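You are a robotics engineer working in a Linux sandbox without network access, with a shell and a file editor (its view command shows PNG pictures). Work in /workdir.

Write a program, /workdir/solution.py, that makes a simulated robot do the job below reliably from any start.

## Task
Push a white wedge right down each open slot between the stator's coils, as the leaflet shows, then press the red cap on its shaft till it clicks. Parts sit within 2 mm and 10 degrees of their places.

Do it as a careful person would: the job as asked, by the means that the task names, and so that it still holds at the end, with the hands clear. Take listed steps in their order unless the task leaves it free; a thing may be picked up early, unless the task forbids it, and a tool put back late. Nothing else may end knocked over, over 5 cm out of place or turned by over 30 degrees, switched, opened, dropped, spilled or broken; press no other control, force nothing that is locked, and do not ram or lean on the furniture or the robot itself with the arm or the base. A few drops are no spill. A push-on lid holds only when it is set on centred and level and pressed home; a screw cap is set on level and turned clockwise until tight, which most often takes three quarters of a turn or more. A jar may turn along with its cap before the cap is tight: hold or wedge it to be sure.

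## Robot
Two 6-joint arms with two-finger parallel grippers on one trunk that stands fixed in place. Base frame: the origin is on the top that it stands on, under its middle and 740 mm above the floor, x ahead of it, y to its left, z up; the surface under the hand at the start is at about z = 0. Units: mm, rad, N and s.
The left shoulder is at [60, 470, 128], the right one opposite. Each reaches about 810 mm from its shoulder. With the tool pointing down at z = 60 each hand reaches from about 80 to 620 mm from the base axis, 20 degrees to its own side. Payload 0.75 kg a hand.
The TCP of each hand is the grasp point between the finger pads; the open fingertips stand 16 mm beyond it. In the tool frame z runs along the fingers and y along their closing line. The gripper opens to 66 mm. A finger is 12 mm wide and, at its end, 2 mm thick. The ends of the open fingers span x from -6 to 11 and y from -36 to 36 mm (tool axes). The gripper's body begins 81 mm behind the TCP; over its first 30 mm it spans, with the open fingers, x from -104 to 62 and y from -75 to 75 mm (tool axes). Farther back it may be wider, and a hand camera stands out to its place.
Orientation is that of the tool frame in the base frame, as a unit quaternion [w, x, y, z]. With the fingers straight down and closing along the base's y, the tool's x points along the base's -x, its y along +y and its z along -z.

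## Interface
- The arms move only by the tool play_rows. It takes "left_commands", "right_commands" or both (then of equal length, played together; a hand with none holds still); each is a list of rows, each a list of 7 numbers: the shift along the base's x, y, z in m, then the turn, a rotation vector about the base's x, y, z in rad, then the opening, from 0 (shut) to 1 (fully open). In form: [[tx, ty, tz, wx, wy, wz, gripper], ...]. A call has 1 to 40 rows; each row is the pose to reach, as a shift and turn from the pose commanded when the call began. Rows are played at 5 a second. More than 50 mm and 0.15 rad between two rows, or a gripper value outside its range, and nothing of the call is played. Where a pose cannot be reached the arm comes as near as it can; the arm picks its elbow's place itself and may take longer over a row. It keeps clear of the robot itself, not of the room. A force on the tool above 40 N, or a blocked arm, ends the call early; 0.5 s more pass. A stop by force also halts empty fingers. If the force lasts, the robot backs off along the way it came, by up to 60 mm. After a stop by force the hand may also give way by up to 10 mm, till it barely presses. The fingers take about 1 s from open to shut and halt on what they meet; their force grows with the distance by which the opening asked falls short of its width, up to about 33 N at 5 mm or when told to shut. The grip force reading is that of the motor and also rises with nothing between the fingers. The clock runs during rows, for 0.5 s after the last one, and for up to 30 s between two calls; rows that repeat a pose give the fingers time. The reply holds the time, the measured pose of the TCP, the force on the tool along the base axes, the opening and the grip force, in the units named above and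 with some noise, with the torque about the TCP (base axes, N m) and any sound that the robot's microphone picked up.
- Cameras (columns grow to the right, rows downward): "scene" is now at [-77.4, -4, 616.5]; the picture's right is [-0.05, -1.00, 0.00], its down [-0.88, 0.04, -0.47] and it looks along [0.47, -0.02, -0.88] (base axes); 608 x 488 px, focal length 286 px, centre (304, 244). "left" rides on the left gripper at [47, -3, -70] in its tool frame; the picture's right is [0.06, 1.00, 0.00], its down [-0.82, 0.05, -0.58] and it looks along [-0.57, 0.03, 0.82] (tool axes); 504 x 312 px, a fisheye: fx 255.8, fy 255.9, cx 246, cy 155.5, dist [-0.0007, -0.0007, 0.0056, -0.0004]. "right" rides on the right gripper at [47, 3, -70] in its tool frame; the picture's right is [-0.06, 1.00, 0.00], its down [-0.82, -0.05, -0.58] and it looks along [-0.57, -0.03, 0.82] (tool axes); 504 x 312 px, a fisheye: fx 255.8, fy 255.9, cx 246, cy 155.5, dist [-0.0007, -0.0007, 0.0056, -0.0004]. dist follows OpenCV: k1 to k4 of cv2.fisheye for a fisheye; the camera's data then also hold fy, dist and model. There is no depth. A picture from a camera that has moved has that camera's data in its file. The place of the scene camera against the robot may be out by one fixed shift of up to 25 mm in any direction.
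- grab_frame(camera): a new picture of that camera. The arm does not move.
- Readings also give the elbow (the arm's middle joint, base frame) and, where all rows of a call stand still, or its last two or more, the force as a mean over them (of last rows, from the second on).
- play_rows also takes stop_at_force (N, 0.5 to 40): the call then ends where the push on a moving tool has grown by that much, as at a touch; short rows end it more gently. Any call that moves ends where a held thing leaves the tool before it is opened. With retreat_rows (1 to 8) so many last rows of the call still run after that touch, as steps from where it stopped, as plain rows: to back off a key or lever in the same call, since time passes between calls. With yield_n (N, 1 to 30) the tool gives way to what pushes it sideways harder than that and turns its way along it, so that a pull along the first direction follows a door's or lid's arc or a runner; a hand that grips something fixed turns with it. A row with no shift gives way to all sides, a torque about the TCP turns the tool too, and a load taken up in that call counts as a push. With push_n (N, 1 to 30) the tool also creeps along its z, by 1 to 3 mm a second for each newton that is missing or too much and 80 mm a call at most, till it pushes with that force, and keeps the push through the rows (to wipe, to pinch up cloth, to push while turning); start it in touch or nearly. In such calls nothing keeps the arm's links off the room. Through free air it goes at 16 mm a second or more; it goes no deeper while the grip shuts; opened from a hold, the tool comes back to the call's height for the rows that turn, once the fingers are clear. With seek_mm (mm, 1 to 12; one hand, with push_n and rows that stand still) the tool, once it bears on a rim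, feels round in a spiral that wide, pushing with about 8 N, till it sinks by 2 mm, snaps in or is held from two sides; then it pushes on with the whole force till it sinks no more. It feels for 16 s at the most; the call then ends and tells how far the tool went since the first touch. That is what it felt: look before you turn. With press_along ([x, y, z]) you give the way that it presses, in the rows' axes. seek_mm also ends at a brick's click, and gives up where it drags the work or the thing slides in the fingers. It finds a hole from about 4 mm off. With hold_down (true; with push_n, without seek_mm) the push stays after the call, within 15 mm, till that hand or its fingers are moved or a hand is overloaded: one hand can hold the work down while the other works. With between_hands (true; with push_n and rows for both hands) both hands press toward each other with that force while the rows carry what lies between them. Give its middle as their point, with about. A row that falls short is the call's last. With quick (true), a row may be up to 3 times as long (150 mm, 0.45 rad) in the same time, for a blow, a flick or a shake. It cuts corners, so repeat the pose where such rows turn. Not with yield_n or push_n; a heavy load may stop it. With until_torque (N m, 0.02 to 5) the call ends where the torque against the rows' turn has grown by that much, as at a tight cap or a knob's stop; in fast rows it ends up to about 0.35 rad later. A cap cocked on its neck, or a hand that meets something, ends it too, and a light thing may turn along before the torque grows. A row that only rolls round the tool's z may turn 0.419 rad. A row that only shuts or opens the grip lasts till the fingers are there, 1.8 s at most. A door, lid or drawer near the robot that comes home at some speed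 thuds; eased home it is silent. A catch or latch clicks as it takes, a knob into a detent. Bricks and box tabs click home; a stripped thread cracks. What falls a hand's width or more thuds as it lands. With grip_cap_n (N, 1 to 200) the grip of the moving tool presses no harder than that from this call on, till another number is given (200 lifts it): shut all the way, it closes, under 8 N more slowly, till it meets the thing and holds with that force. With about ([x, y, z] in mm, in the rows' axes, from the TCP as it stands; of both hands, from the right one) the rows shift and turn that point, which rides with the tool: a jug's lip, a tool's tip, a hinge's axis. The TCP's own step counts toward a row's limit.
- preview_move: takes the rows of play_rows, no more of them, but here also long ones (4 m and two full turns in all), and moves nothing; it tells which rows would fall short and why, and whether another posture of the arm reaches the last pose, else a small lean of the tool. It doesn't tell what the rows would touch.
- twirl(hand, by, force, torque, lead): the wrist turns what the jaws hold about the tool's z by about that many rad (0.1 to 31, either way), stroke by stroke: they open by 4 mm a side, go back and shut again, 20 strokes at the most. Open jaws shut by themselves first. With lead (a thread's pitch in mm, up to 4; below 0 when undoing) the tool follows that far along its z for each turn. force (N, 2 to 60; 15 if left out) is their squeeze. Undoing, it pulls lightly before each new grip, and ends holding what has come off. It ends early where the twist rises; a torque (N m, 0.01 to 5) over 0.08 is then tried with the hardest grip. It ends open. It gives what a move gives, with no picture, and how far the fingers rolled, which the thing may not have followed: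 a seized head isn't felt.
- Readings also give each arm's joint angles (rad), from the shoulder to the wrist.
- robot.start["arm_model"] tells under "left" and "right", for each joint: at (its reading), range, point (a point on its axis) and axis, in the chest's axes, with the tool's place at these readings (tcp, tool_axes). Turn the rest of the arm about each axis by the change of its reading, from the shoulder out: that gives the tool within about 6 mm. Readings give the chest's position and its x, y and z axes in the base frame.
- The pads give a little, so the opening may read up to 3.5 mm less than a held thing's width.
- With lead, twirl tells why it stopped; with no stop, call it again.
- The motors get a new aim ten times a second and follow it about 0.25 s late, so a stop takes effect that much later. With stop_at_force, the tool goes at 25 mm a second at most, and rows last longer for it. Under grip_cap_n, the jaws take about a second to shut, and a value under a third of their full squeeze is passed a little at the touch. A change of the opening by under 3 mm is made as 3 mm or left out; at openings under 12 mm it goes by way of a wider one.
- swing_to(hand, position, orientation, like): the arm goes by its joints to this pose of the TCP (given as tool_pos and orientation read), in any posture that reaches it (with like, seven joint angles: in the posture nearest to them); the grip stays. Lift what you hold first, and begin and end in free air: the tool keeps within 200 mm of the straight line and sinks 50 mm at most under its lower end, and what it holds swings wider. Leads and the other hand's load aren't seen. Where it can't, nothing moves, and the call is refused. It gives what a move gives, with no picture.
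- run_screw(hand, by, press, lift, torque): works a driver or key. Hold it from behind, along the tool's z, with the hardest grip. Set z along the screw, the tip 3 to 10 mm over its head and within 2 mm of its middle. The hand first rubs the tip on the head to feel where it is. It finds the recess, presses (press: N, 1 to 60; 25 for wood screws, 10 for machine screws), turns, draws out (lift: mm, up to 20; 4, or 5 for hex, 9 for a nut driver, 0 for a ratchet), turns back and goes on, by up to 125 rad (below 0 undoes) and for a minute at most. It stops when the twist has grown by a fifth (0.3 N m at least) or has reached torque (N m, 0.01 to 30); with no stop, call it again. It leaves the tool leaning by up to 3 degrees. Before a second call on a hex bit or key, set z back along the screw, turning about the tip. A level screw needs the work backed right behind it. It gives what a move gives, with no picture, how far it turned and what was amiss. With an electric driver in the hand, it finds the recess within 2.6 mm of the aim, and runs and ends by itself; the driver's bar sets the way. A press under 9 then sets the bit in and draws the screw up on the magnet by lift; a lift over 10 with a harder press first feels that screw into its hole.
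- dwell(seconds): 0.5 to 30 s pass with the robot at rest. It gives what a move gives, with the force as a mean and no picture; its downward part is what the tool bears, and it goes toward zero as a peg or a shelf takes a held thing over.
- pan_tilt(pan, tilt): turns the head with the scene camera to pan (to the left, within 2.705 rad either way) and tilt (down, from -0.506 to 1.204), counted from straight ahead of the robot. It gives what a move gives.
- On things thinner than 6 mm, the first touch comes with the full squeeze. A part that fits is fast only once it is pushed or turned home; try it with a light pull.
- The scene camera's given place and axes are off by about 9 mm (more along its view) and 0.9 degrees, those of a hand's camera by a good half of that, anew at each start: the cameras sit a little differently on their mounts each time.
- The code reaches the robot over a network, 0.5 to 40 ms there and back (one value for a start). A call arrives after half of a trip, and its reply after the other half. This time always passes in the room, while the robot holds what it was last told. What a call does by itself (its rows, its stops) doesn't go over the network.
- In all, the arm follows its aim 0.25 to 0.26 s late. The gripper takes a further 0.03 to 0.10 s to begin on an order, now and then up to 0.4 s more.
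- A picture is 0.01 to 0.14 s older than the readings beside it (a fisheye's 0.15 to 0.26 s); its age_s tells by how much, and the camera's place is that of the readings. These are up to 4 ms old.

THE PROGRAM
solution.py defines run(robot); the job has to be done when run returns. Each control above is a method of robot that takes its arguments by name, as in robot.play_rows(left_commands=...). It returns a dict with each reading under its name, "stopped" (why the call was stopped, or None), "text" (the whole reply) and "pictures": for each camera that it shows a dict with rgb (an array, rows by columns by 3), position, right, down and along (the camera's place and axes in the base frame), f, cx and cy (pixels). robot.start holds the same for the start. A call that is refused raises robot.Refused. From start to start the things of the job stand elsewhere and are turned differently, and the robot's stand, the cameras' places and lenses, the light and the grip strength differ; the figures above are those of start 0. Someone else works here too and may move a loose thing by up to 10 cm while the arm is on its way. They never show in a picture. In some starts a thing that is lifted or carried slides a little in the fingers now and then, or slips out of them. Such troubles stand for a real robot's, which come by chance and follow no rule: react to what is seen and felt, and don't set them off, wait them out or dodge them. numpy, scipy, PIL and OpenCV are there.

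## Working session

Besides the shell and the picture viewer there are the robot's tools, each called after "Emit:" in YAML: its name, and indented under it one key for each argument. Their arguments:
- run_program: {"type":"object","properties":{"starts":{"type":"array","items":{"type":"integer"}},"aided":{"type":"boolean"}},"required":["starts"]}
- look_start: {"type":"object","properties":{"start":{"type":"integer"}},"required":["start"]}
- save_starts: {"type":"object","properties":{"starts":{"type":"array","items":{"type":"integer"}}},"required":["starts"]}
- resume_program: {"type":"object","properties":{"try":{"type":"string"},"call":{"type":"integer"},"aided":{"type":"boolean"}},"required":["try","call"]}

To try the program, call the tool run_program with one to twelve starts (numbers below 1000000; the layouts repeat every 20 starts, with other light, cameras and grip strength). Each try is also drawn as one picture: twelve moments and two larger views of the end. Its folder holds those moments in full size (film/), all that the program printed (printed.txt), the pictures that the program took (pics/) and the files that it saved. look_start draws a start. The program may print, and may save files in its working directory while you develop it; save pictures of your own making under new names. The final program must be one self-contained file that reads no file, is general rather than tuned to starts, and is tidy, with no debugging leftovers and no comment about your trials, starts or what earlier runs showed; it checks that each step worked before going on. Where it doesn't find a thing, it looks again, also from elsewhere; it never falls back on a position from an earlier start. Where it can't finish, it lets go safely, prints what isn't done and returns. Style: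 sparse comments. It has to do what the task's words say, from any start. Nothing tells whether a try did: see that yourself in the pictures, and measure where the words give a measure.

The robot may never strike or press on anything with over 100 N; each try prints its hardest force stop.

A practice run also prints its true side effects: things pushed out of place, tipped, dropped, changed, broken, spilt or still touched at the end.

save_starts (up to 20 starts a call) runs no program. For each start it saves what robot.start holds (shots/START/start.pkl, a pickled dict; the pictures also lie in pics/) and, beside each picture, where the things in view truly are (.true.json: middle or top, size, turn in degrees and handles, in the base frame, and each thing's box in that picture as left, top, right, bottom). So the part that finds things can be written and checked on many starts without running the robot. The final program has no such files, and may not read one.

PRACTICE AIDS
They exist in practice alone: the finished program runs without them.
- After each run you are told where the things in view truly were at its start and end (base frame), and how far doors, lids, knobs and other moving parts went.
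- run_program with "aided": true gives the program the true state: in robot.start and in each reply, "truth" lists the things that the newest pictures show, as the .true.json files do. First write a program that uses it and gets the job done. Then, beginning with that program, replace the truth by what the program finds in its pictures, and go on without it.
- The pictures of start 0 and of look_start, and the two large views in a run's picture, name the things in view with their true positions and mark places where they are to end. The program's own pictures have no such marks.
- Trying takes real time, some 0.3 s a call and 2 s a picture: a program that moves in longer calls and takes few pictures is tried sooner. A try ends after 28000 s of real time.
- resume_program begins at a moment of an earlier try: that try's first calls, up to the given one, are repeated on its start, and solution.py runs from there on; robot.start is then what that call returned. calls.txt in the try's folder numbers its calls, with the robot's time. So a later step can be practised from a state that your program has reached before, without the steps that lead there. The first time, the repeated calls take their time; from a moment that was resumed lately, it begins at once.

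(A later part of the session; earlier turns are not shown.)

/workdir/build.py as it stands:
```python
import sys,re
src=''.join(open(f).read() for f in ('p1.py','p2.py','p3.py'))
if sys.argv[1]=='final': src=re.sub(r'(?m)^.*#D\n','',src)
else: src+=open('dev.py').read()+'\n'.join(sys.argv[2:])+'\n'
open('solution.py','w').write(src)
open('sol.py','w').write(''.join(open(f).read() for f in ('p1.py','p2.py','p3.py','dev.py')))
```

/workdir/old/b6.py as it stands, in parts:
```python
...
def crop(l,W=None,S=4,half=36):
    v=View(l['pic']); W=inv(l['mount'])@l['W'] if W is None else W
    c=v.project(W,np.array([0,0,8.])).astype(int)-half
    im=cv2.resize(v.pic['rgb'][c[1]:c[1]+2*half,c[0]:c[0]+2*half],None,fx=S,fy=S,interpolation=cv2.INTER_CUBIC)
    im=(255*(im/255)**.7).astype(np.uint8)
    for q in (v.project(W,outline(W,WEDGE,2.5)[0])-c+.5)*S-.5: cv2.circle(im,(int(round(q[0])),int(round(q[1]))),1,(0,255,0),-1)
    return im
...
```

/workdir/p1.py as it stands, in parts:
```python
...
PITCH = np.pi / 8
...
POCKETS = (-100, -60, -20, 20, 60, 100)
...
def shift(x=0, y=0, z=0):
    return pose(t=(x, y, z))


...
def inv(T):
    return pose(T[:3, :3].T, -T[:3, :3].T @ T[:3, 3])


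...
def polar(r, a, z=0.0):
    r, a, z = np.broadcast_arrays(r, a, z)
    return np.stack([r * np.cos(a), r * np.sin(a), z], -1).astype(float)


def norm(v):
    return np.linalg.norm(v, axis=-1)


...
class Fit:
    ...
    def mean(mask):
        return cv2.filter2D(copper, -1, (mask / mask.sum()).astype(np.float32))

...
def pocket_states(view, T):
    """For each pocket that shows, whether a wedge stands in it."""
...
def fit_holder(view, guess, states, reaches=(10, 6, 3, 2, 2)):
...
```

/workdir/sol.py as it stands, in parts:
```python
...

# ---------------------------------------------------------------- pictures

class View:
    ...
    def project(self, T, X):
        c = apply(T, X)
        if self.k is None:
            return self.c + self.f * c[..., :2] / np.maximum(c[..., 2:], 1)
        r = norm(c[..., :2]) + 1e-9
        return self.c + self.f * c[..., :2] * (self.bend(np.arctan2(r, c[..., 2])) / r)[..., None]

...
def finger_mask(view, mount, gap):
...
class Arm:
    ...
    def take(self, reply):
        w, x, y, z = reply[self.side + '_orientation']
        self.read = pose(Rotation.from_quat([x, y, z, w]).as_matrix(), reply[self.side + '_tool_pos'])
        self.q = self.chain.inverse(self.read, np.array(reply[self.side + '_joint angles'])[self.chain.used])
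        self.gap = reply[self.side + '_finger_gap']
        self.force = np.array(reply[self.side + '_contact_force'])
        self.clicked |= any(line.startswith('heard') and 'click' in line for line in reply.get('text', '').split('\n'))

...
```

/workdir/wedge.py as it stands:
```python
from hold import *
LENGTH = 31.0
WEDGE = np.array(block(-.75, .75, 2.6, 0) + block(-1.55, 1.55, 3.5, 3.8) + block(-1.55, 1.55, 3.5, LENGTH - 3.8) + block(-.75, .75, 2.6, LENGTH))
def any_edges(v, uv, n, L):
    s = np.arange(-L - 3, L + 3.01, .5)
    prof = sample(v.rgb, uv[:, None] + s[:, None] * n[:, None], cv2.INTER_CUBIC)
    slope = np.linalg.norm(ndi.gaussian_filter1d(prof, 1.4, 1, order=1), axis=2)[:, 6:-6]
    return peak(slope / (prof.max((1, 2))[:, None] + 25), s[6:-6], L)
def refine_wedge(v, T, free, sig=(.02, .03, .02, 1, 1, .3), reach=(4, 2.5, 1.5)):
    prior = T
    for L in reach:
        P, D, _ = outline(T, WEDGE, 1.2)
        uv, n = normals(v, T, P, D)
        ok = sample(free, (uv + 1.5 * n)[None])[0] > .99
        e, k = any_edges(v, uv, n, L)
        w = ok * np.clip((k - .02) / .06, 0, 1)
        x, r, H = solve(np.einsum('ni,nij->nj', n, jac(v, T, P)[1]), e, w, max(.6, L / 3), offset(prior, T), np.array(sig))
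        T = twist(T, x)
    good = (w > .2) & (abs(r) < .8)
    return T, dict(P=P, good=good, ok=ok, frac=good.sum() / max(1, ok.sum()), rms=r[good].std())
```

```bash
cd /workdir && mv arm.py fing.py hold.py kin.py scene.py vis.py wedge.py old/ 2>/dev/null; python3 build.py dev LIMIT=2 && python3 -c "import solution" && ls start0/pics runs
```

```text
runs:
002_start1
003_start0
004_start0
004_start1
004_start5
005_start3
005_start4
005_start6
006_start0
006_start3
006_start8
007_start0
007_start3
008_start15
008_start9
009_start0
009_start3
010_start0
010_start3

start0/pics:
000_left.json
000_left.png
000_right.json
000_right.png
000_scene.json
000_scene.png
```

View /workdir/start0/pics/000_scene.png

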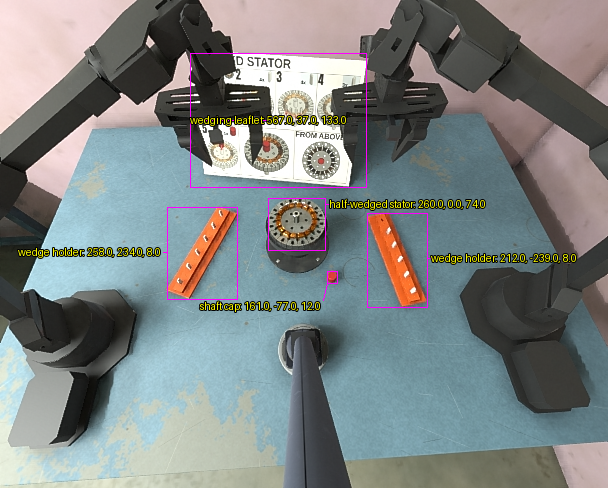

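Emit:
run_program:
  starts: [0,3]
  aided: true

```text
start 0: the program ran to its end; ended at 213 s after 130 calls; force stops 0; side effects: none; picture: runs/011_start0/film.png
truly, at the start (base frame, mm): hard slot wedge middle [166.0, 273.0, 22.0], turned -113.0 degrees; hard slot wedge middle [203.0, 257.0, 22.0], turned -113.0 degrees; hard slot wedge middle [240.0, 241.0, 22.0], turned -113.0 degrees; hard slot wedge middle [276.0, 226.0, 22.0], turned -113.0 degrees; hard slot wedge middle [313.0, 210.0, 22.0], turned -113.0 degrees; hard slot wedge middle [350.0, 194.0, 22.0], turned -113.0 degrees; hard slot wedge middle [113.0, -254.0, 22.0], turned -81.0 degrees; hard slot wedge middle [152.0, -248.0, 22.0], turned -81.0 degrees; hard slot wedge middle [192.0, -242.0, 22.0], turned -81.0 degrees; hard slot wedge middle [231.0, -236.0, 22.0], turned -81.0 degrees; hard slot wedge middle [271.0, -230.0, 22.0], turned -81.0 degrees; shaft cap middle [161.0, -77.0, 12.0], turned -105.0 degrees; half-wedged stator middle [260.0, 0.0, 74.0], turned -90.0 degrees; wedge holder middle [212.0, -239.0, 8.0], turned -81.0 degrees; wedge holder middle [258.0, 234.0, 8.0], turned -113.0 degrees; wedging leaflet middle [567.0, 37.0, 133.0], turned -100.0 degrees
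truly, at the end (base frame, mm): hard slot wedge middle [259.0, 48.0, 101.0], turned -89.0 degrees; hard slot wedge middle [203.0, 257.0, 22.0], turned -113.0 degrees; hard slot wedge middle [239.0, 242.0, 22.0], turned -113.0 degrees; hard slot wedge middle [277.0, 45.0, 101.0], turned -112.0 degrees; hard slot wedge middle [231.0, -236.0, 22.0], turned -81.0 degrees; hard slot wedge middle [271.0, -230.0, 22.0], turned -81.0 degrees; shaft cap middle [113.0, -11.0, 12.0], turned -95.0 degrees; half-wedged stator middle [260.0, 1.0, 74.0], turned -89.0 degrees; wedge holder middle [212.0, -239.0, 8.0], turned -81.0 degrees; wedge holder middle [258.0, 234.0, 8.0], turned -113.0 degrees; wedging leaflet middle [567.0, 37.0, 133.0], turned -100.0 degrees
Not done: the cap cannot be picked up

start 3: the program ran to its end; ended at 193 s after 138 calls; force stops 0; side effects: none; picture: runs/011_start3/film.png
truly, at the start (base frame, mm): hard slot wedge middle [230.0, 228.0, 22.0], turned -105.0 degrees; hard slot wedge middle [269.0, 218.0, 22.0], turned -105.0 degrees; hard slot wedge middle [307.0, 207.0, 22.0], turned -105.0 degrees; hard slot wedge middle [346.0, 197.0, 22.0], turned -105.0 degrees; hard slot wedge middle [385.0, 187.0, 22.0], turned -105.0 degrees; hard slot wedge middle [423.0, 176.0, 22.0], turned -105.0 degrees; hard slot wedge middle [249.0, -226.0, 22.0], turned -88.0 degrees; hard slot wedge middle [289.0, -225.0, 22.0], turned -88.0 degrees; hard slot wedge middle [328.0, -224.0, 22.0], turned -88.0 degrees; hard slot wedge middle [368.0, -223.0, 22.0], turned -88.0 degrees; hard slot wedge middle [408.0, -222.0, 22.0], turned -88.0 degrees; shaft cap middle [148.0, -57.0, 12.0], turned -96.0 degrees; half-wedged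 stator middle [360.0, 0.0, 74.0], turned -90.0 degrees; wedge holder middle [327.0, 202.0, 8.0], turned -105.0 degrees; wedge holder middle [348.0, -223.0, 8.0], turned -88.0 degrees; wedging leaflet middle [617.0, 9.0, 133.0], turned -90.0 degrees
truly, at the end (base frame, mm): hard slot wedge middle [362.0, 47.0, 101.0], turned -91.0 degrees; hard slot wedge middle [270.0, 217.0, 22.0], turned -105.0 degrees; hard slot wedge middle [308.0, 207.0, 22.0], turned -105.0 degrees; hard slot wedge middle [347.0, 197.0, 22.0], turned -105.0 degrees; hard slot wedge middle [386.0, 186.0, 22.0], turned -105.0 degrees; hard slot wedge middle [380.0, 43.0, 101.0], turned -114.0 degrees; hard slot wedge middle [249.0, -226.0, 22.0], turned -88.0 degrees; shaft cap middle [145.0, -57.0, 12.0], turned -103.0 degrees; half-wedged stator middle [361.0, 0.0, 74.0], turned -91.0 degrees; wedge holder middle [348.0, -223.0, 8.0], turned -88.0 degrees; wedge holder middle [328.0, 202.0, 8.0], turned -105.0 degrees
Not done: the cap cannot be picked up
```

```bash
cd /workdir && cat runs/011_start0/trace.txt; echo; cat runs/011_start3/trace.txt; ls runs/011_start0
```

```text
5 stator 206 0.65 [0.8461538461538461, 0.8589743589743589]
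7 tops [1.4 1.5 1.3 0.7 0.6 0.6 0.6 0.2 0.  0.  0.1 0.  0.1 0.1 1.7 1.6]
12 holder 248.62 126 0.85 {-100: True, -60: True, -20: True, 20: True, 60: True, 100: True}
12 SLOT 3 left
20 picked -100 lean 0 [ 3.1   0.   33.69] [ 0.17  0.35  0.21  0.16 -0.12 -0.03] 0.81 6.10
27   miss [-0.22 -0.4 ]
28   press -4 6 [-0.06 -0.32 -6.24] [-2.  2.  7.]
29   press -11.40 12 [ -0.17  -0.17 -10.72] [-1.  2. 15.]
38   press 6.30 14 [-0.96 -0.63  7.03] [-4.  6. 17.]
39   home [-0.27 -1.21  6.65]
39 SLOT 4 left
46 picked 100 lean 0 [ 3.36  0.   34.  ] [-0.04  0.22 -0.06 -0.06 -0.06  0.02] 0.39 6.10
57   miss [ 0.22 -0.41]
58   press -4 6 [ 0.11  0.75 -8.22] [-6. 12.  2.]
59   press -11.70 12 [  0.22   0.34 -10.89] [-4. 13. 15.]
66   press 6.30 14 [-1.61 -0.47  7.24] [-7. 14. 13.]
67   home [-1.33 -0.12  6.7 ]
70 tops [1.4 1.5 1.3 1.3 1.1 0.6 0.5 0.3 0.  0.  0.1 0.  0.1 0.  1.8 1.6]
75 cap [164.78 -80.61  -4.23] 24 0.63
75 cap grasp right [-105.08   30.  ]
77 cap [157.18 -71.38  -5.16] 50 0.72
85 cap [113.22 -14.29  -3.91] 26 0.68
85 cap grasp left [36.28  0.  ]
87 cap [116.48 -15.4   -3.03] 55 0.85
97 cap [114.37 -15.47  -3.56] 31 0.82
97 cap grasp right [-96.84  40.  ]
100 cap [113.43 -16.67  -4.07] 46 0.72
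111 cap [114.78 -14.75  -3.36] 25 0.66
111 cap grasp right [-96.88  40.  ]
114 cap [113.87 -16.69  -4.58] 48 0.74
122 cap [117.08 -14.81  -3.87] 26 0.68
122 cap grasp right [-97.16  40.  ]
124 cap [114.87 -16.51  -4.73] 47 0.75

5 stator 299 0.94 [0.8974358974358975, 0.8333333333333334]
9 tops [1.3 1.5 1.3 0.2 0.2 0.  0.  0.  0.1 0.2 0.5 0.5 0.6 0.6 1.7 1.7]
11 holder 248.08 137 0.92 {-100: True, -60: True, -20: True, 20: True, 60: True, 100: True}
11 SLOT 3 left
18 picked -100 lean 4 [ 4.81 -0.   34.75] [-0.13 -0.04 -0.1  -0.2   0.32  0.02] 0.51 6.20
25   miss [-0.29  0.19]
26   press -4 6 [-0.41  0.61 -4.56] [-0.  1.  9.]
27   press -12.50 12 [ -0.37   0.99 -12.34] [-6.  8.  9.]
34   press 6.30 14 [ 0.55 -0.32  7.23] [-14.  18.   8.]
35   home [ 0.53 -0.38  6.86]
35 SLOT 4 left
37 no holder 12 0.06
42 holder 247.68 129 0.90 {-100: False, -60: True, -20: True, 20: True, 60: True, 100: True}
42 SLOT 4 left
44 no holder 28 0.14
49 holder 248.17 117 0.81 {-100: False, -60: True, -20: True, 20: True, 60: True, 100: True}
49 SLOT 4 left
56 picked 100 lean 0 [ 3.28 -0.   35.58] [-0.06 -0.19 -0.07  0.2   0.31 -0.01] 0.44 6.20
74   miss [-0.43 -0.14]
75   press -4 6 [-0.51  0.63 -4.5 ] [-14.  19.  -0.]
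76   press -13.30 12 [ -0.12   0.63 -13.03] [-9. 12. 10.]
83   press 6.30 14 [-0.02 -1.49  7.04] [-13.  18.  10.]
84   home [-0.42 -1.39  6.85]
88 tops [1.4 1.4 1.4 1.2 1.7 0.  0.  0.  0.1 0.2 0.4 0.6 0.5 0.5 1.5 1.7]
93 cap [141.94 -63.78  -2.05] 31 0.86
93 cap grasp right [-101.4    0. ]
95 cap [148.54 -63.09  -0.79] 55 0.89
103 cap [141.59 -63.84  -1.77] 28 0.78
103 cap grasp right [-101.36    0.  ]
105 cap [147.84 -63.03  -1.68] 48 0.87
113 cap [139.74 -63.41  -2.08] 31 0.86
113 cap grasp right [-101.1    0. ]
115 cap [145.88 -62.55  -1.35] 49 0.88
123 cap [140.51 -63.74  -2.35] 28 0.78
123 cap grasp right [-101.21    0.  ]
125 cap [145.71 -63.13  -1.52] 51 0.91
133 cap [140.16 -63.75  -2.55] 31 0.86
133 cap grasp right [-101.16    0.  ]
135 cap [146.15 -62.88  -1.78] 55 0.92
calls.txt
film
film.png
log.pkl
pics
printed.txt
solution.py
trace.txt
```

View /workdir/runs/011_start0/film.png

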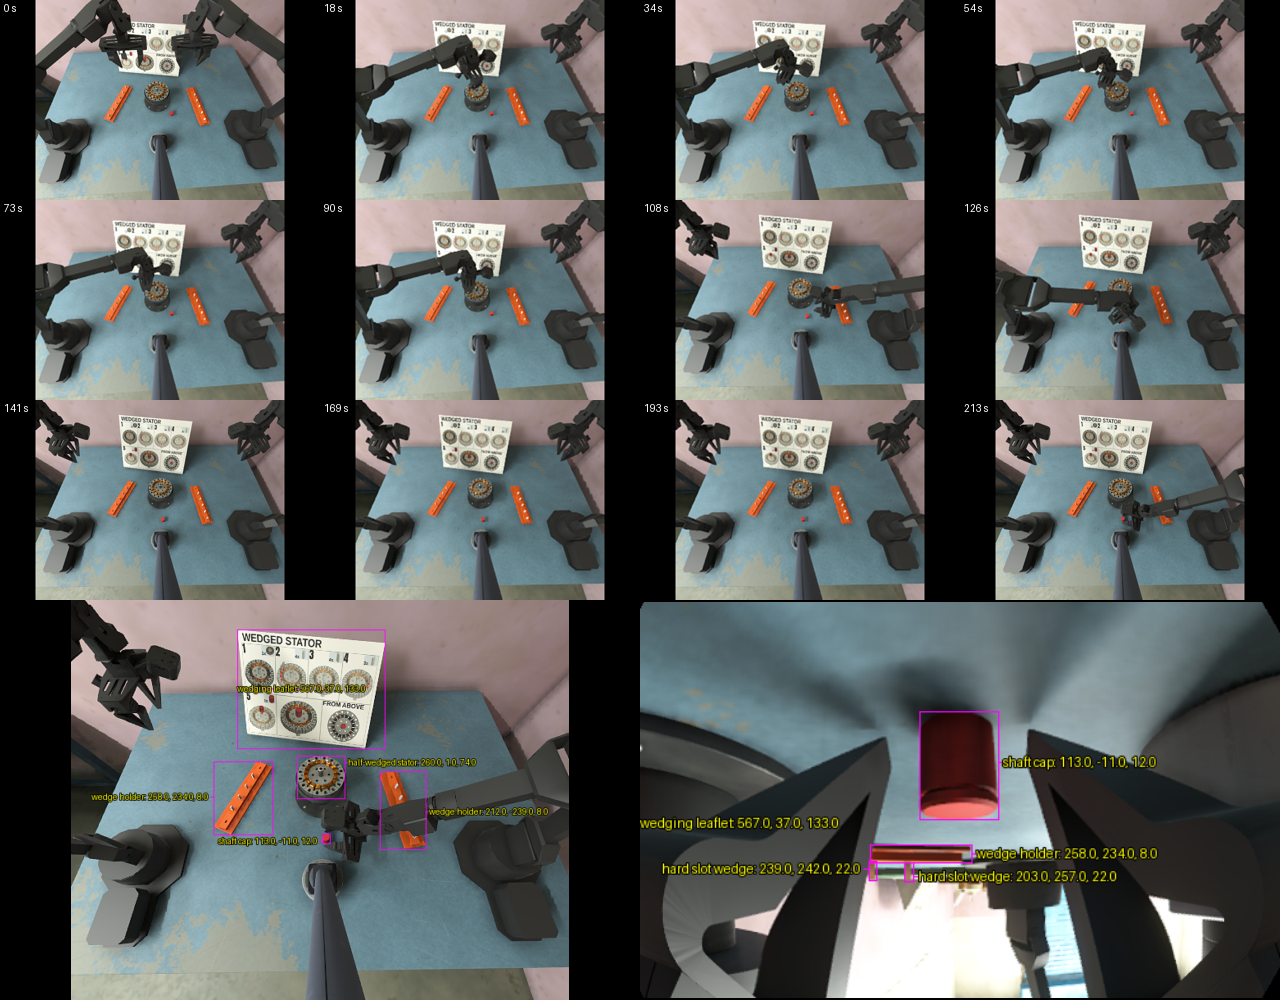

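```bash
cd /workdir && cat > lg.py <<'EOF'
import pickle, numpy as np, cv2
from sol import *
def load(run):
    return pickle.load(open('runs/%s/log.pkl'%run,'rb'))
def view_of(e):
    side=e['kw']['camera']; v=View(e['r']['pictures'][side])
    if 'cam' in e:
        v.cam=e['cam']; v.free=finger_mask(v,e['mount'],e['gap'])
    return v
def draw(e,s=2,fit=None,crop=None):
    v=view_of(e); im=cv2.resize(v.rgb.astype(np.uint8)[...,::-1].copy(),None,fx=s,fy=s,interpolation=cv2.INTER_CUBIC)
    f=fit if fit is not None else e.get('fit')
    if f is not None and not isinstance(f,dict): f=vars(f)
    if f:
        uv=v.project(f['T'],f['points'])
        for p,g,sh in zip(uv,f['good'],f['shown']):
            if sh: cv2.circle(im,tuple(np.rint((p+.5)*s-.5).astype(int).tolist()),1,(0,255,0) if g else (0,0,255),-1)
    if crop: im=im[crop[1]*s:crop[3]*s,crop[0]*s:crop[2]*s]
    return im
def sheet(ims,out,cols=2):
    h=max(i.shape[0] for i in ims); w=max(i.shape[1] for i in ims)
    rows=(len(ims)+cols-1)//cols; S=np.zeros((rows*h,cols*w,3),np.uint8)
    for k,i in enumerate(ims): S[k//cols*h:k//cols*h+i.shape[0],k%cols*w:k%cols*w+i.shape[1]]=i
    cv2.imwrite(out,S)
def show(run,idx,out='pics/v.png',s=2,cols=2,crop=None):
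    st,L=load(run); ims=[]
    for i in idx:
        im=draw(L[i],s,crop=crop).copy(); cv2.putText(im,str(i),(5,20),0,.7,(0,255,255),2); ims.append(im)
    sheet(ims,out,cols)
def table(run,a,b):
    st,L=load(run)
    for i in range(max(a,1),min(b,len(L))):
        e=L[i]; r=e.get('r')
        if r is None: print(i,e['call'],'refused'); continue
        side=e.get('side') or e['kw'].get('hand') or 'left'
        if side+'_tool_pos' in r: print(i,e['call'],e['who'][1:4],r['time_s'],side,np.array(r[side+'_tool_pos']),np.array(r[side+'_contact_force']).round(0),r[side+'_finger_gap'],r[side+'_finger_force'])
        else: print(i,e['call'],e['who'][1:4])
EOF
python3 -c "
from lg import *
table('011_start0',72,92); table('011_start3',93,100)
st,L=load('011_start0')
for i in (73,75,77,83,85):
    print(i,[ (t['name'],t.get('middle'),t.get('size')) for t in L[i]['r'].get('truth',[]) if 'cap' in t.get('name','')])
print(L[-1]['t']-L[1]['t'])
"
```

```text
72 pan_tilt ['find_cap', 'pick_cap', 'fit_cap'] 101.4 left [328.1 378.5 261.7] [12. -4.  4.] 0.0 24.3
73 grab_frame ['find_cap', 'pick_cap', 'fit_cap']
74 play_rows ['move', 'travel', 'look_down'] 104.7 right [ 151.9 -109.9  199.2] [ -3. -13.  -6.] 66.0 0.0
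75 grab_frame ['sight_cap', 'find_cap', 'pick_cap']
76 play_rows ['move', 'travel', 'pick_cap'] 108.0 right [166.7 -84.3  66.1] [1. 2. 6.] 40.0 0.1
77 grab_frame ['sight_cap', 'pick_cap', 'fit_cap']
78 play_rows ['move', 'pick_cap', 'fit_cap'] 110.6 right [155.2 -72.6  19.6] [1. 2. 6.] 40.0 0.1
79 play_rows ['grip', 'pick_cap', 'fit_cap'] 111.9 right [155.  -72.2  19.8] [-1.  4.  6.] 0.0 26.1
80 play_rows ['grip', 'pick_cap', 'fit_cap'] 113.9 right [154.5 -71.9  19.7] [ 0. -3. -1.] 40.0 0.0
81 play_rows ['move', 'travel', 'park'] 118.3 right [ 331.3 -367.5  259.9] [-11.  -3.  -9.] 40.0 0.1
82 pan_tilt ['find_cap', 'pick_cap', 'fit_cap'] 119.3 left [328.  378.5 261.7] [11. -5.  4.] 0.0 23.8
83 grab_frame ['find_cap', 'pick_cap', 'fit_cap']
84 play_rows ['move', 'travel', 'look_down'] 123.2 left [138.8  15.7 200.4] [-2. 16. -6.] 66.0 0.0
85 grab_frame ['sight_cap', 'find_cap', 'pick_cap']
86 play_rows ['move', 'travel', 'pick_cap'] 125.7 left [111.1  -6.7  67. ] [ 0. -3.  5.] 40.0 0.2
87 grab_frame ['sight_cap', 'pick_cap', 'fit_cap']
88 play_rows ['move', 'pick_cap', 'fit_cap'] 128.1 left [112.2  -8.9  22.3] [ 0. -4.  5.] 40.0 0.1
89 play_rows ['land', 'pick_cap', 'fit_cap'] 130.1 left [112.   -8.   21.7] [-2.  1.  3.] 40.0 0.0
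90 play_rows ['land', 'pick_cap', 'fit_cap'] 132.0 left [111.6  -7.9  23.4] [-0. -4.  5.] 40.0 0.1
91 play_rows ['grip', 'pick_cap', 'fit_cap'] 133.2 left [112.9  -7.8  23.2] [-0. -3.  4.] 13.0 33.2
93 grab_frame ['sight_cap', 'find_cap', 'pick_cap']
94 play_rows ['move', 'travel', 'pick_cap'] 123.1 right [143.3 -60.6  64.6] [1. 2. 6.] 40.0 0.1
95 grab_frame ['sight_cap', 'pick_cap', 'fit_cap']
96 play_rows ['move', 'pick_cap', 'fit_cap'] 125.5 right [149.4 -60.   23.2] [0. 3. 6.] 40.0 0.1
97 play_rows ['grip', 'pick_cap', 'fit_cap'] 126.6 right [149.3 -60.9  21. ] [-2. -7.  2.] 11.8 32.6
98 play_rows ['grip', 'pick_cap', 'fit_cap'] 128.2 right [148.8 -61.3  21. ] [-1. -5. -1.] 39.8 0.1
99 play_rows ['move', 'travel', 'park'] 132.5 right [ 330.2 -370.8  259.7] [-9. -2. -8.] 39.8 0.0
73 [('shaft cap', None, [21.0, 21.0, 24.0])]
75 [('shaft cap', None, [21.0, 21.0, 24.0])]
77 [('shaft cap', None, [21.0, 21.0, 24.0])]
83 [('shaft cap', None, [21.0, 21.0, 24.0])]
85 [('shaft cap', None, [21.0, 21.0, 24.0])]
181.12407422065735
```

```bash
cd /workdir && python3 -c "
from lg import *
show('011_start0',[75,77,87,100],s=1)
table('011_start0',92,130); 
st,L=load('011_start0')
for i in (73,75,77,83,85,87,95,97):
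    print(i,[ t for t in L[i]['r'].get('truth',[]) if 'cap' in t.get('name','')])
print(L[91]['r']['text'])
"
```

```text
92 play_rows ['grip', 'pick_cap', 'fit_cap'] 135.1 left [112.6  -7.8  23.2] [ 1. -2.  0.] 40.0 0.0
93 play_rows ['move', 'travel', 'park'] 139.9 left [329.  379.5 260.4] [-10.   3.  -8.] 40.0 0.1
94 pan_tilt ['find_cap', 'pick_cap', 'fit_cap'] 140.9 left [329.3 379.8 260.6] [-7.  1. -5.] 40.0 0.0
95 grab_frame ['find_cap', 'pick_cap', 'fit_cap']
96 play_rows ['move', 'travel', 'look_down'] 144.8 left [138.6  14.7 199.3] [-3. 17. -8.] 66.0 0.1
97 grab_frame ['sight_cap', 'find_cap', 'pick_cap']
98 play_rows ['move', 'travel', 'park'] 148.7 left [327.8 379.2 260.7] [-10.   1.  -8.] 66.0 0.0
99 play_rows ['move', 'travel', 'pick_cap'] 153.1 right [113.5 -18.7  64.9] [-0.  3.  6.] 40.0 0.1
100 grab_frame ['sight_cap', 'pick_cap', 'fit_cap']
101 play_rows ['move', 'pick_cap', 'fit_cap'] 156.1 right [113.5 -19.3  19.4] [3. 1. 3.] 40.0 0.0
102 play_rows ['land', 'pick_cap', 'fit_cap'] 158.0 right [111.9 -20.3  20.2] [2. 1. 3.] 40.0 0.1
103 play_rows ['land', 'pick_cap', 'fit_cap'] 160.0 right [111.9 -20.2  19.8] [2. 1. 3.] 40.0 0.0
104 play_rows ['land', 'pick_cap', 'fit_cap'] 161.9 right [113.2 -18.9  19.7] [ 1. -1.  2.] 40.0 0.0
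105 play_rows ['grip', 'pick_cap', 'fit_cap'] 163.0 right [113.3 -19.3  19.4] [ 0. -1.  2.] 12.8 33.0
106 play_rows ['grip', 'pick_cap', 'fit_cap'] 164.2 right [113.1 -19.7  19.1] [ 0. -1.  2.] 39.8 0.1
107 play_rows ['move', 'travel', 'park'] 169.2 right [ 329.8 -366.2  259. ] [-11.  -4. -10.] 39.8 0.0
108 pan_tilt ['find_cap', 'pick_cap', 'fit_cap'] 170.2 left [327.9 379.2 260.7] [-9.  2. -7.] 66.0 0.0
109 grab_frame ['find_cap', 'pick_cap', 'fit_cap']
110 play_rows ['move', 'travel', 'look_down'] 174.2 left [138.8  14.9 200. ] [-3. 18. -8.] 66.0 0.1
111 grab_frame ['sight_cap', 'find_cap', 'pick_cap']
112 play_rows ['move', 'travel', 'park'] 178.2 left [328.5 378.4 260.3] [-10.   2.  -7.] 66.0 0.1
113 play_rows ['move', 'travel', 'pick_cap'] 182.5 right [115.3 -19.   64.2] [1. 4. 6.] 39.8 0.1
114 grab_frame ['sight_cap', 'pick_cap', 'fit_cap']
115 play_rows ['move', 'pick_cap', 'fit_cap'] 185.7 right [113.8 -21.   19.2] [2. 3. 6.] 39.8 0.0
116 play_rows ['grip', 'pick_cap', 'fit_cap'] 186.8 right [113.8 -20.9  18.8] [2. 2. 4.] 12.8 32.2
117 play_rows ['grip', 'pick_cap', 'fit_cap'] 188.4 right [114.  -21.4  18.4] [-2. -3. -1.] 39.8 0.0
118 play_rows ['move', 'travel', 'park'] 192.9 right [ 330.4 -366.7  258.7] [-10.  -2.  -8.] 39.8 0.0
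119 pan_tilt ['find_cap', 'pick_cap', 'fit_cap'] 194.0 left [328.6 378.5 260.3] [-9.  2. -8.] 66.0 0.1
120 grab_frame ['find_cap', 'pick_cap', 'fit_cap']
121 play_rows ['move', 'travel', 'look_down'] 197.7 right [108.8 -48.3 199.9] [ -0. -16.  -7.] 65.7 0.1
122 grab_frame ['sight_cap', 'find_cap', 'pick_cap']
123 play_rows ['move', 'travel', 'pick_cap'] 201.2 right [115.4 -19.6  65.1] [-2.  3.  6.] 39.8 0.1
124 grab_frame ['sight_cap', 'pick_cap', 'fit_cap']
125 play_rows ['move', 'pick_cap', 'fit_cap'] 204.0 right [113.6 -19.7  19.6] [3. 3. 6.] 39.8 0.0
126 play_rows ['land', 'pick_cap', 'fit_cap'] 206.0 right [113.4 -19.8  19. ] [2. 2. 4.] 39.8 0.1
127 play_rows ['land', 'pick_cap', 'fit_cap'] 207.9 right [113.5 -19.5  19.1] [2. 0. 2.] 39.8 0.0
128 play_rows ['land', 'pick_cap', 'fit_cap'] 209.9 right [114.3 -19.5  19.6] [3. 2. 2.] 39.8 0.0
129 play_rows ['grip', 'pick_cap', 'fit_cap'] 211.0 right [115.2 -20.   19.4] [3. 2. 3.] 12.8 33.4
73 [{'name': 'shaft cap', 'centre': [161.0, -77.0, 12.0], 'size': [21.0, 21.0, 24.0], 'yaw': -105.0, 'tilt': 0, 'foot_top_z': [0.0, 24.0]}]
75 [{'name': 'shaft cap', 'centre': [161.0, -77.0, 12.0], 'size': [21.0, 21.0, 24.0], 'yaw': -105.0, 'tilt': 0, 'foot_top_z': [0.0, 24.0]}]
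77 [{'name': 'shaft cap', 'centre': [131.0, -36.0, 12.0], 'size': [21.0, 21.0, 24.0], 'yaw': -89.0, 'tilt': 0, 'foot_top_z': [0.0, 24.0]}]
83 [{'name': 'shaft cap', 'centre': [111.0, -11.0, 12.0], 'size': [21.0, 21.0, 24.0], 'yaw': -89.0, 'tilt': 0, 'foot_top_z': [0.0, 24.0]}]
85 [{'name': 'shaft cap', 'centre': [111.0, -11.0, 12.0], 'size': [21.0, 21.0, 24.0], 'yaw': -89.0, 'tilt': 0, 'foot_top_z': [0.0, 24.0]}]
87 [{'name': 'shaft cap', 'centre': [111.0, -11.0, 12.0], 'size': [21.0, 21.0, 24.0], 'yaw': -89.0, 'tilt': 0, 'foot_top_z': [0.0, 24.0]}]
95 [{'name': 'shaft cap', 'centre': [111.0, -11.0, 12.0], 'size': [21.0, 21.0, 24.0], 'yaw': -91.0, 'tilt': 0, 'foot_top_z': [0.0, 24.0]}]
97 [{'name': 'shaft cap', 'centre': [111.0, -11.0, 12.0], 'size': [21.0, 21.0, 24.0], 'yaw': -91.0, 'tilt': 0, 'foot_top_z': [0.0, 24.0]}]
time_s: 133.2
left_tool_pos: [112.9, -7.8, 23.2]
left_orientation: [-0.008, 0.946, 0.324, -0.005]
left_contact_force: [-0.1, -3.4, 3.9]
left_mean force: [0.11, -3.43, 4.71]
left_wrist_torque: [0.25, 0.11, -0.04]
left_finger_gap: 13.0
left_finger_force: 33.2
left_joint angles: [1.454, 0.567, 0.0, 1.436, 0.014, 1.152, -1.033]
left_elbow: [84.9, 260.2, 349.1]
right_tool_pos: [331.4, -367.7, 259.8]
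right_orientation: [0.009, 0.708, -0.706, 0.002]
right_contact_force: [-10.3, -2.9, -8.1]
right_mean force: [-9.51, -3.23, -8.21]
right_wrist_torque: [0.15, -0.24, 0.0]
right_finger_gap: 40.0
right_finger_force: 0.0
right_joint angles: [0.368, -0.215, 0.0, 1.7, -0.012, 1.672, -1.21]
right_elbow: [55.0, -472.0, 433.9]
left joints allow a turn about the tool's z of: [0.349, -4.014]
chest position: [-0.1, 0.2, 128.0]
chest axes: [[1.0, 0.0, 0.0], [0.0, 1.0, 0.0], [0.0, 0.0, 1.0]]
head pan, tilt: [-0.002, 1.098]
```

View /workdir/pics/v.png

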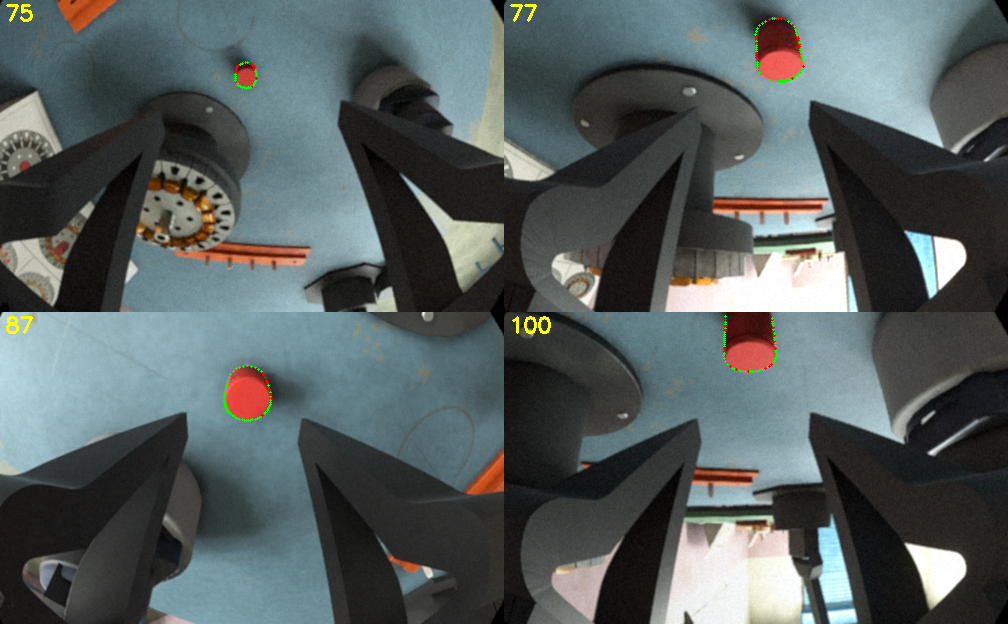

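```bash
cd /workdir && python3 -c "
from lg import *
st,L=load('011_start0'); st3,L3=load('011_start3')
ims=[]
for e in (L[7],L[70],L3[9],L3[88]):
    v=view_of(e); T=e['fit']['T']; c=v.project(T,np.zeros((1,3)))[0].astype(int)
    e2=dict(e); e2['fit']=None
    im=draw(e2,3)
    for k in range(16):
        p=v.project(T,polar(66,k*PITCH,0)[None])[0]*3; cv2.putText(im,str(k),(int(p[0])-6,int(p[1])+5),0,.5,(0,255,255),1)
    print(inv(T)[:3,3])
    ims.append(im[max(0,c[1]-100)*3:(c[1]+100)*3,(c[0]-110)*3:(c[0]+110)*3])
sheet(ims,'pics/v.png')
show('011_start3',[37,44,18,56],'pics/v2.png',s=1)
table('011_start3',35,52)
"
```

```text
[-34.7  -73.97 159.96]
[-33.15 -76.3  159.58]
[-67.81  43.42 158.87]
[-67.48  43.25 158.07]
35 grab_frame ['sight', 'sight', 'push_home']
36 play_rows ['move', 'travel', 'pick_wedge'] 49.0 left [226.7 218.5  71.3] [ 1. -2.  6.] 22.0 0.0
37 grab_frame ['sight', 'pick_wedge', 'wedge_slot']
38 play_rows ['move', 'travel', 'park'] 52.1 left [328.7 366.9 259.6] [-11.   3. -10.] 22.0 0.1
39 pan_tilt ['find_holder', 'pick_wedge', 'wedge_slot'] 53.2 left [328.9 367.  259.7] [-10.   3.  -9.] 22.0 0.1
40 grab_frame ['find_holder', 'pick_wedge', 'wedge_slot']
41 play_rows ['move', 'travel', 'look_down'] 55.4 left [339.1 228.4 199.2] [-10.  10.  -5.] 66.0 0.1
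42 grab_frame ['find_holder', 'pick_wedge', 'wedge_slot']
43 play_rows ['move', 'travel', 'pick_wedge'] 58.2 left [231.  221.4  70.5] [ 2. -1.  7.] 22.2 0.3
44 grab_frame ['sight', 'pick_wedge', 'wedge_slot']
45 play_rows ['move', 'travel', 'park'] 61.4 left [326.6 365.9 257.9] [-10.   3.  -8.] 22.2 0.0
46 pan_tilt ['find_holder', 'pick_wedge', 'wedge_slot'] 62.4 left [327.  366.3 259. ] [-10.   4.  -9.] 22.2 0.0
47 grab_frame ['find_holder', 'pick_wedge', 'wedge_slot']
48 play_rows ['move', 'travel', 'look_down'] 64.6 left [340.  229.5 197.8] [-10.   9.  -5.] 66.0 0.2
49 grab_frame ['find_holder', 'pick_wedge', 'wedge_slot']
50 play_rows ['move', 'travel', 'pick_wedge'] 67.4 left [230.7 222.5  70.1] [ 2. -1.  7.] 22.0 0.1
51 grab_frame ['sight', 'pick_wedge', 'wedge_slot']
```

View /workdir/pics/v.png

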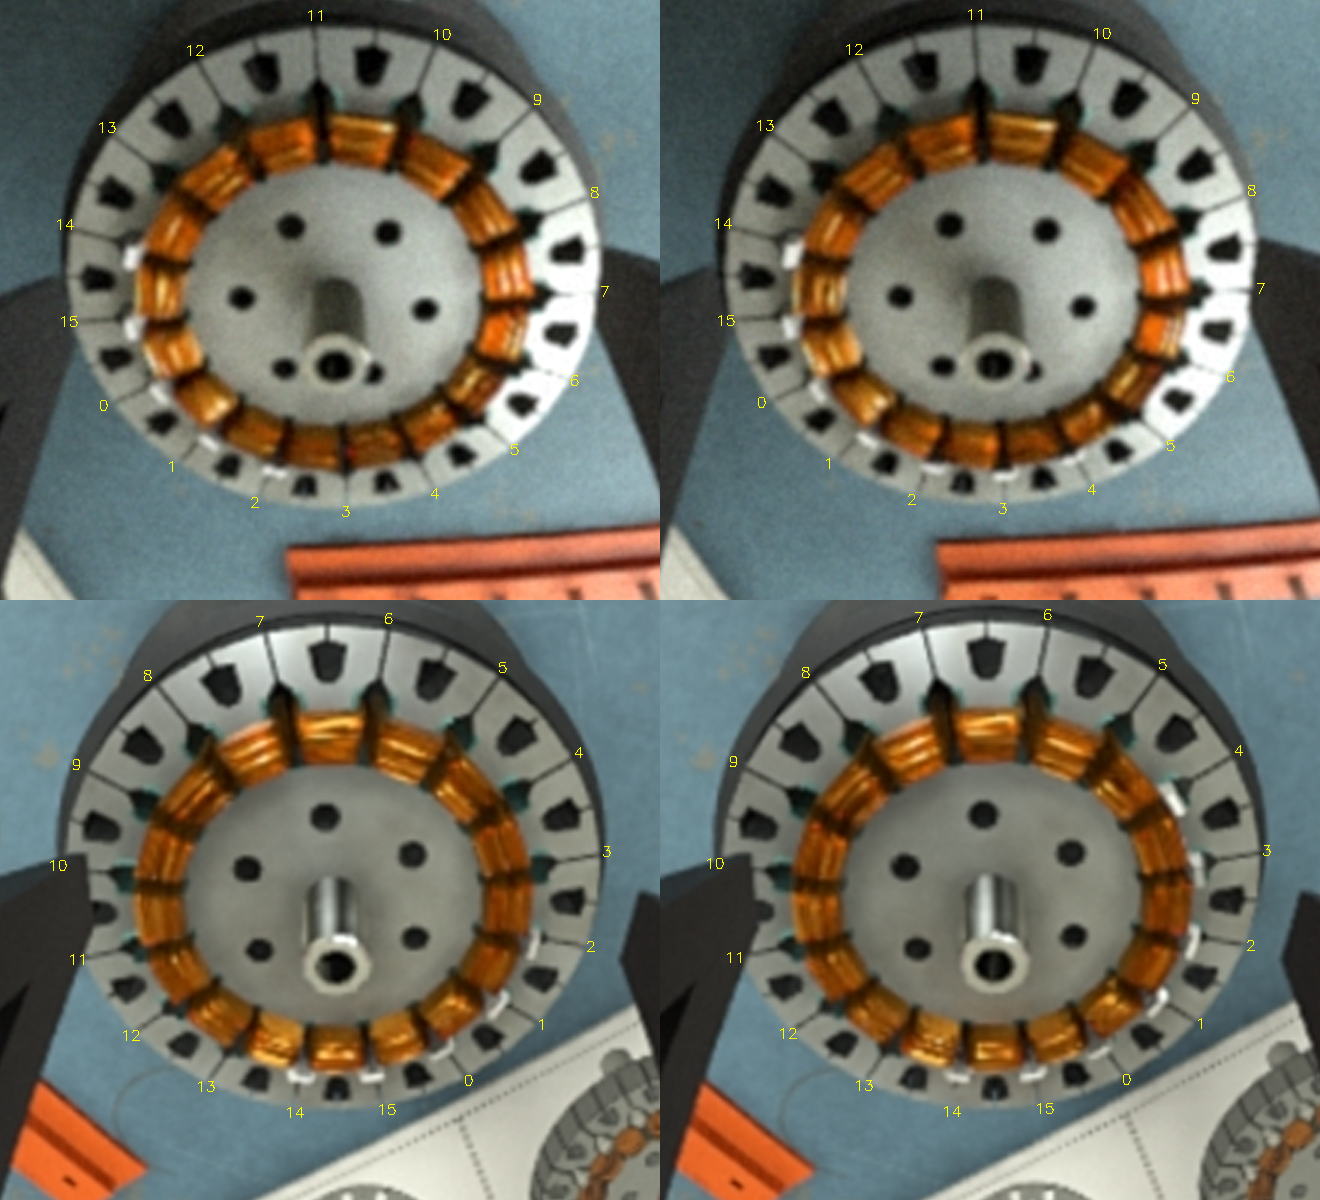

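View /workdir/pics/v2.png

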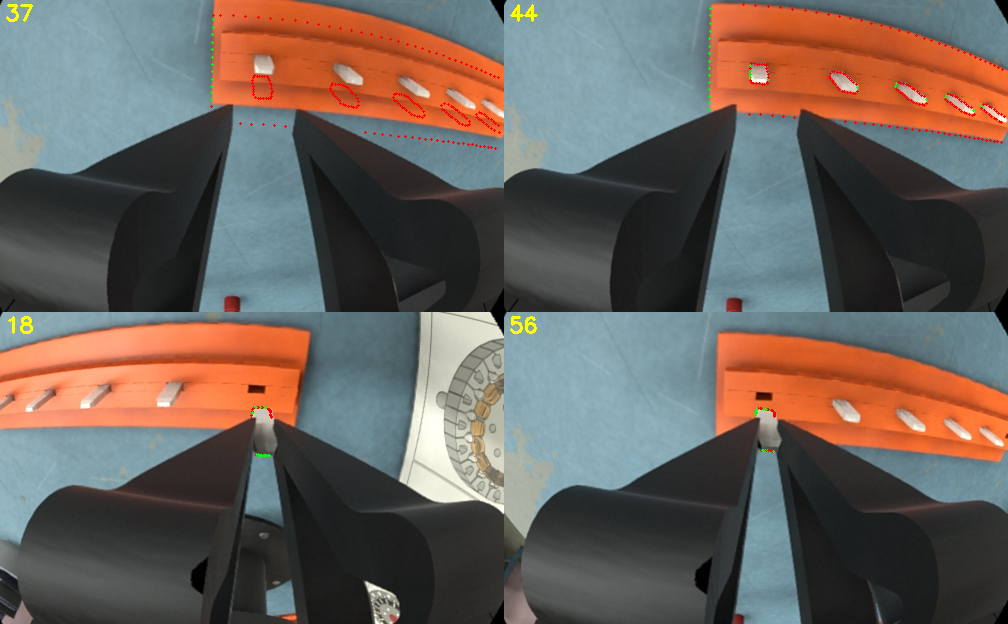

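```bash
cd /workdir && cat > t2.py <<'EOF'
from lg import *
import time
rng=np.random.default_rng(0)
cases=[]
for run in ('011_start0','011_start3'):
    st,L=load(run)
    for i,e in enumerate(L):
        if e.get('call')=='grab_frame' and e['who'][1:3]==['sight','pick_wedge'] and e['fit']['share']>.5:
            v=view_of(e); T=e['fit']['T']; s={y:True for y in POCKETS}; s.update(pocket_states(v,T))
            cases.append((v,T,s)); print(run,i,e['fit']['count'],round(e['fit']['share'],2))
for reaches in [(10,6,3,2,2),(24,16,10,6,4,3,2,2),(30,20,14,10,6,4,3,2,2),(40,24,14,8,4,3,2,2)]:
    ok=[];t=time.time()
    for v,T,s in cases:
        for _ in range(8):
            g=T@shift(*rng.uniform(-1,1,3)*[10,10,6])
            f=fit_holder(v,g,s,reaches); ok.append((f.share>.5,norm(inv(f.T)[:3,3]-inv(T)[:3,3])<2))
    ok=np.array(ok); print(reaches,ok.mean(0),(ok[:,0]&~ok[:,1]).sum(),(time.time()-t)/len(ok))
EOF
python3 t2.py
```

```text
011_start0 14 129 0.69
011_start0 18 96 0.71
011_start0 41 181 0.85
011_start0 44 127 0.8
011_start3 13 154 0.76
011_start3 16 123 0.73
011_start3 51 171 0.82
011_start3 54 148 0.85
(10, 6, 3, 2, 2) [0.77 0.77] 2 0.03863904997706413
(24, 16, 10, 6, 4, 3, 2, 2) [0.97 0.98] 0 0.05874524265527725
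(30, 20, 14, 10, 6, 4, 3, 2, 2) [1. 1.] 0 0.07167158648371696
(40, 24, 14, 8, 4, 3, 2, 2) [1. 1.] 0 0.06463132053613663
```

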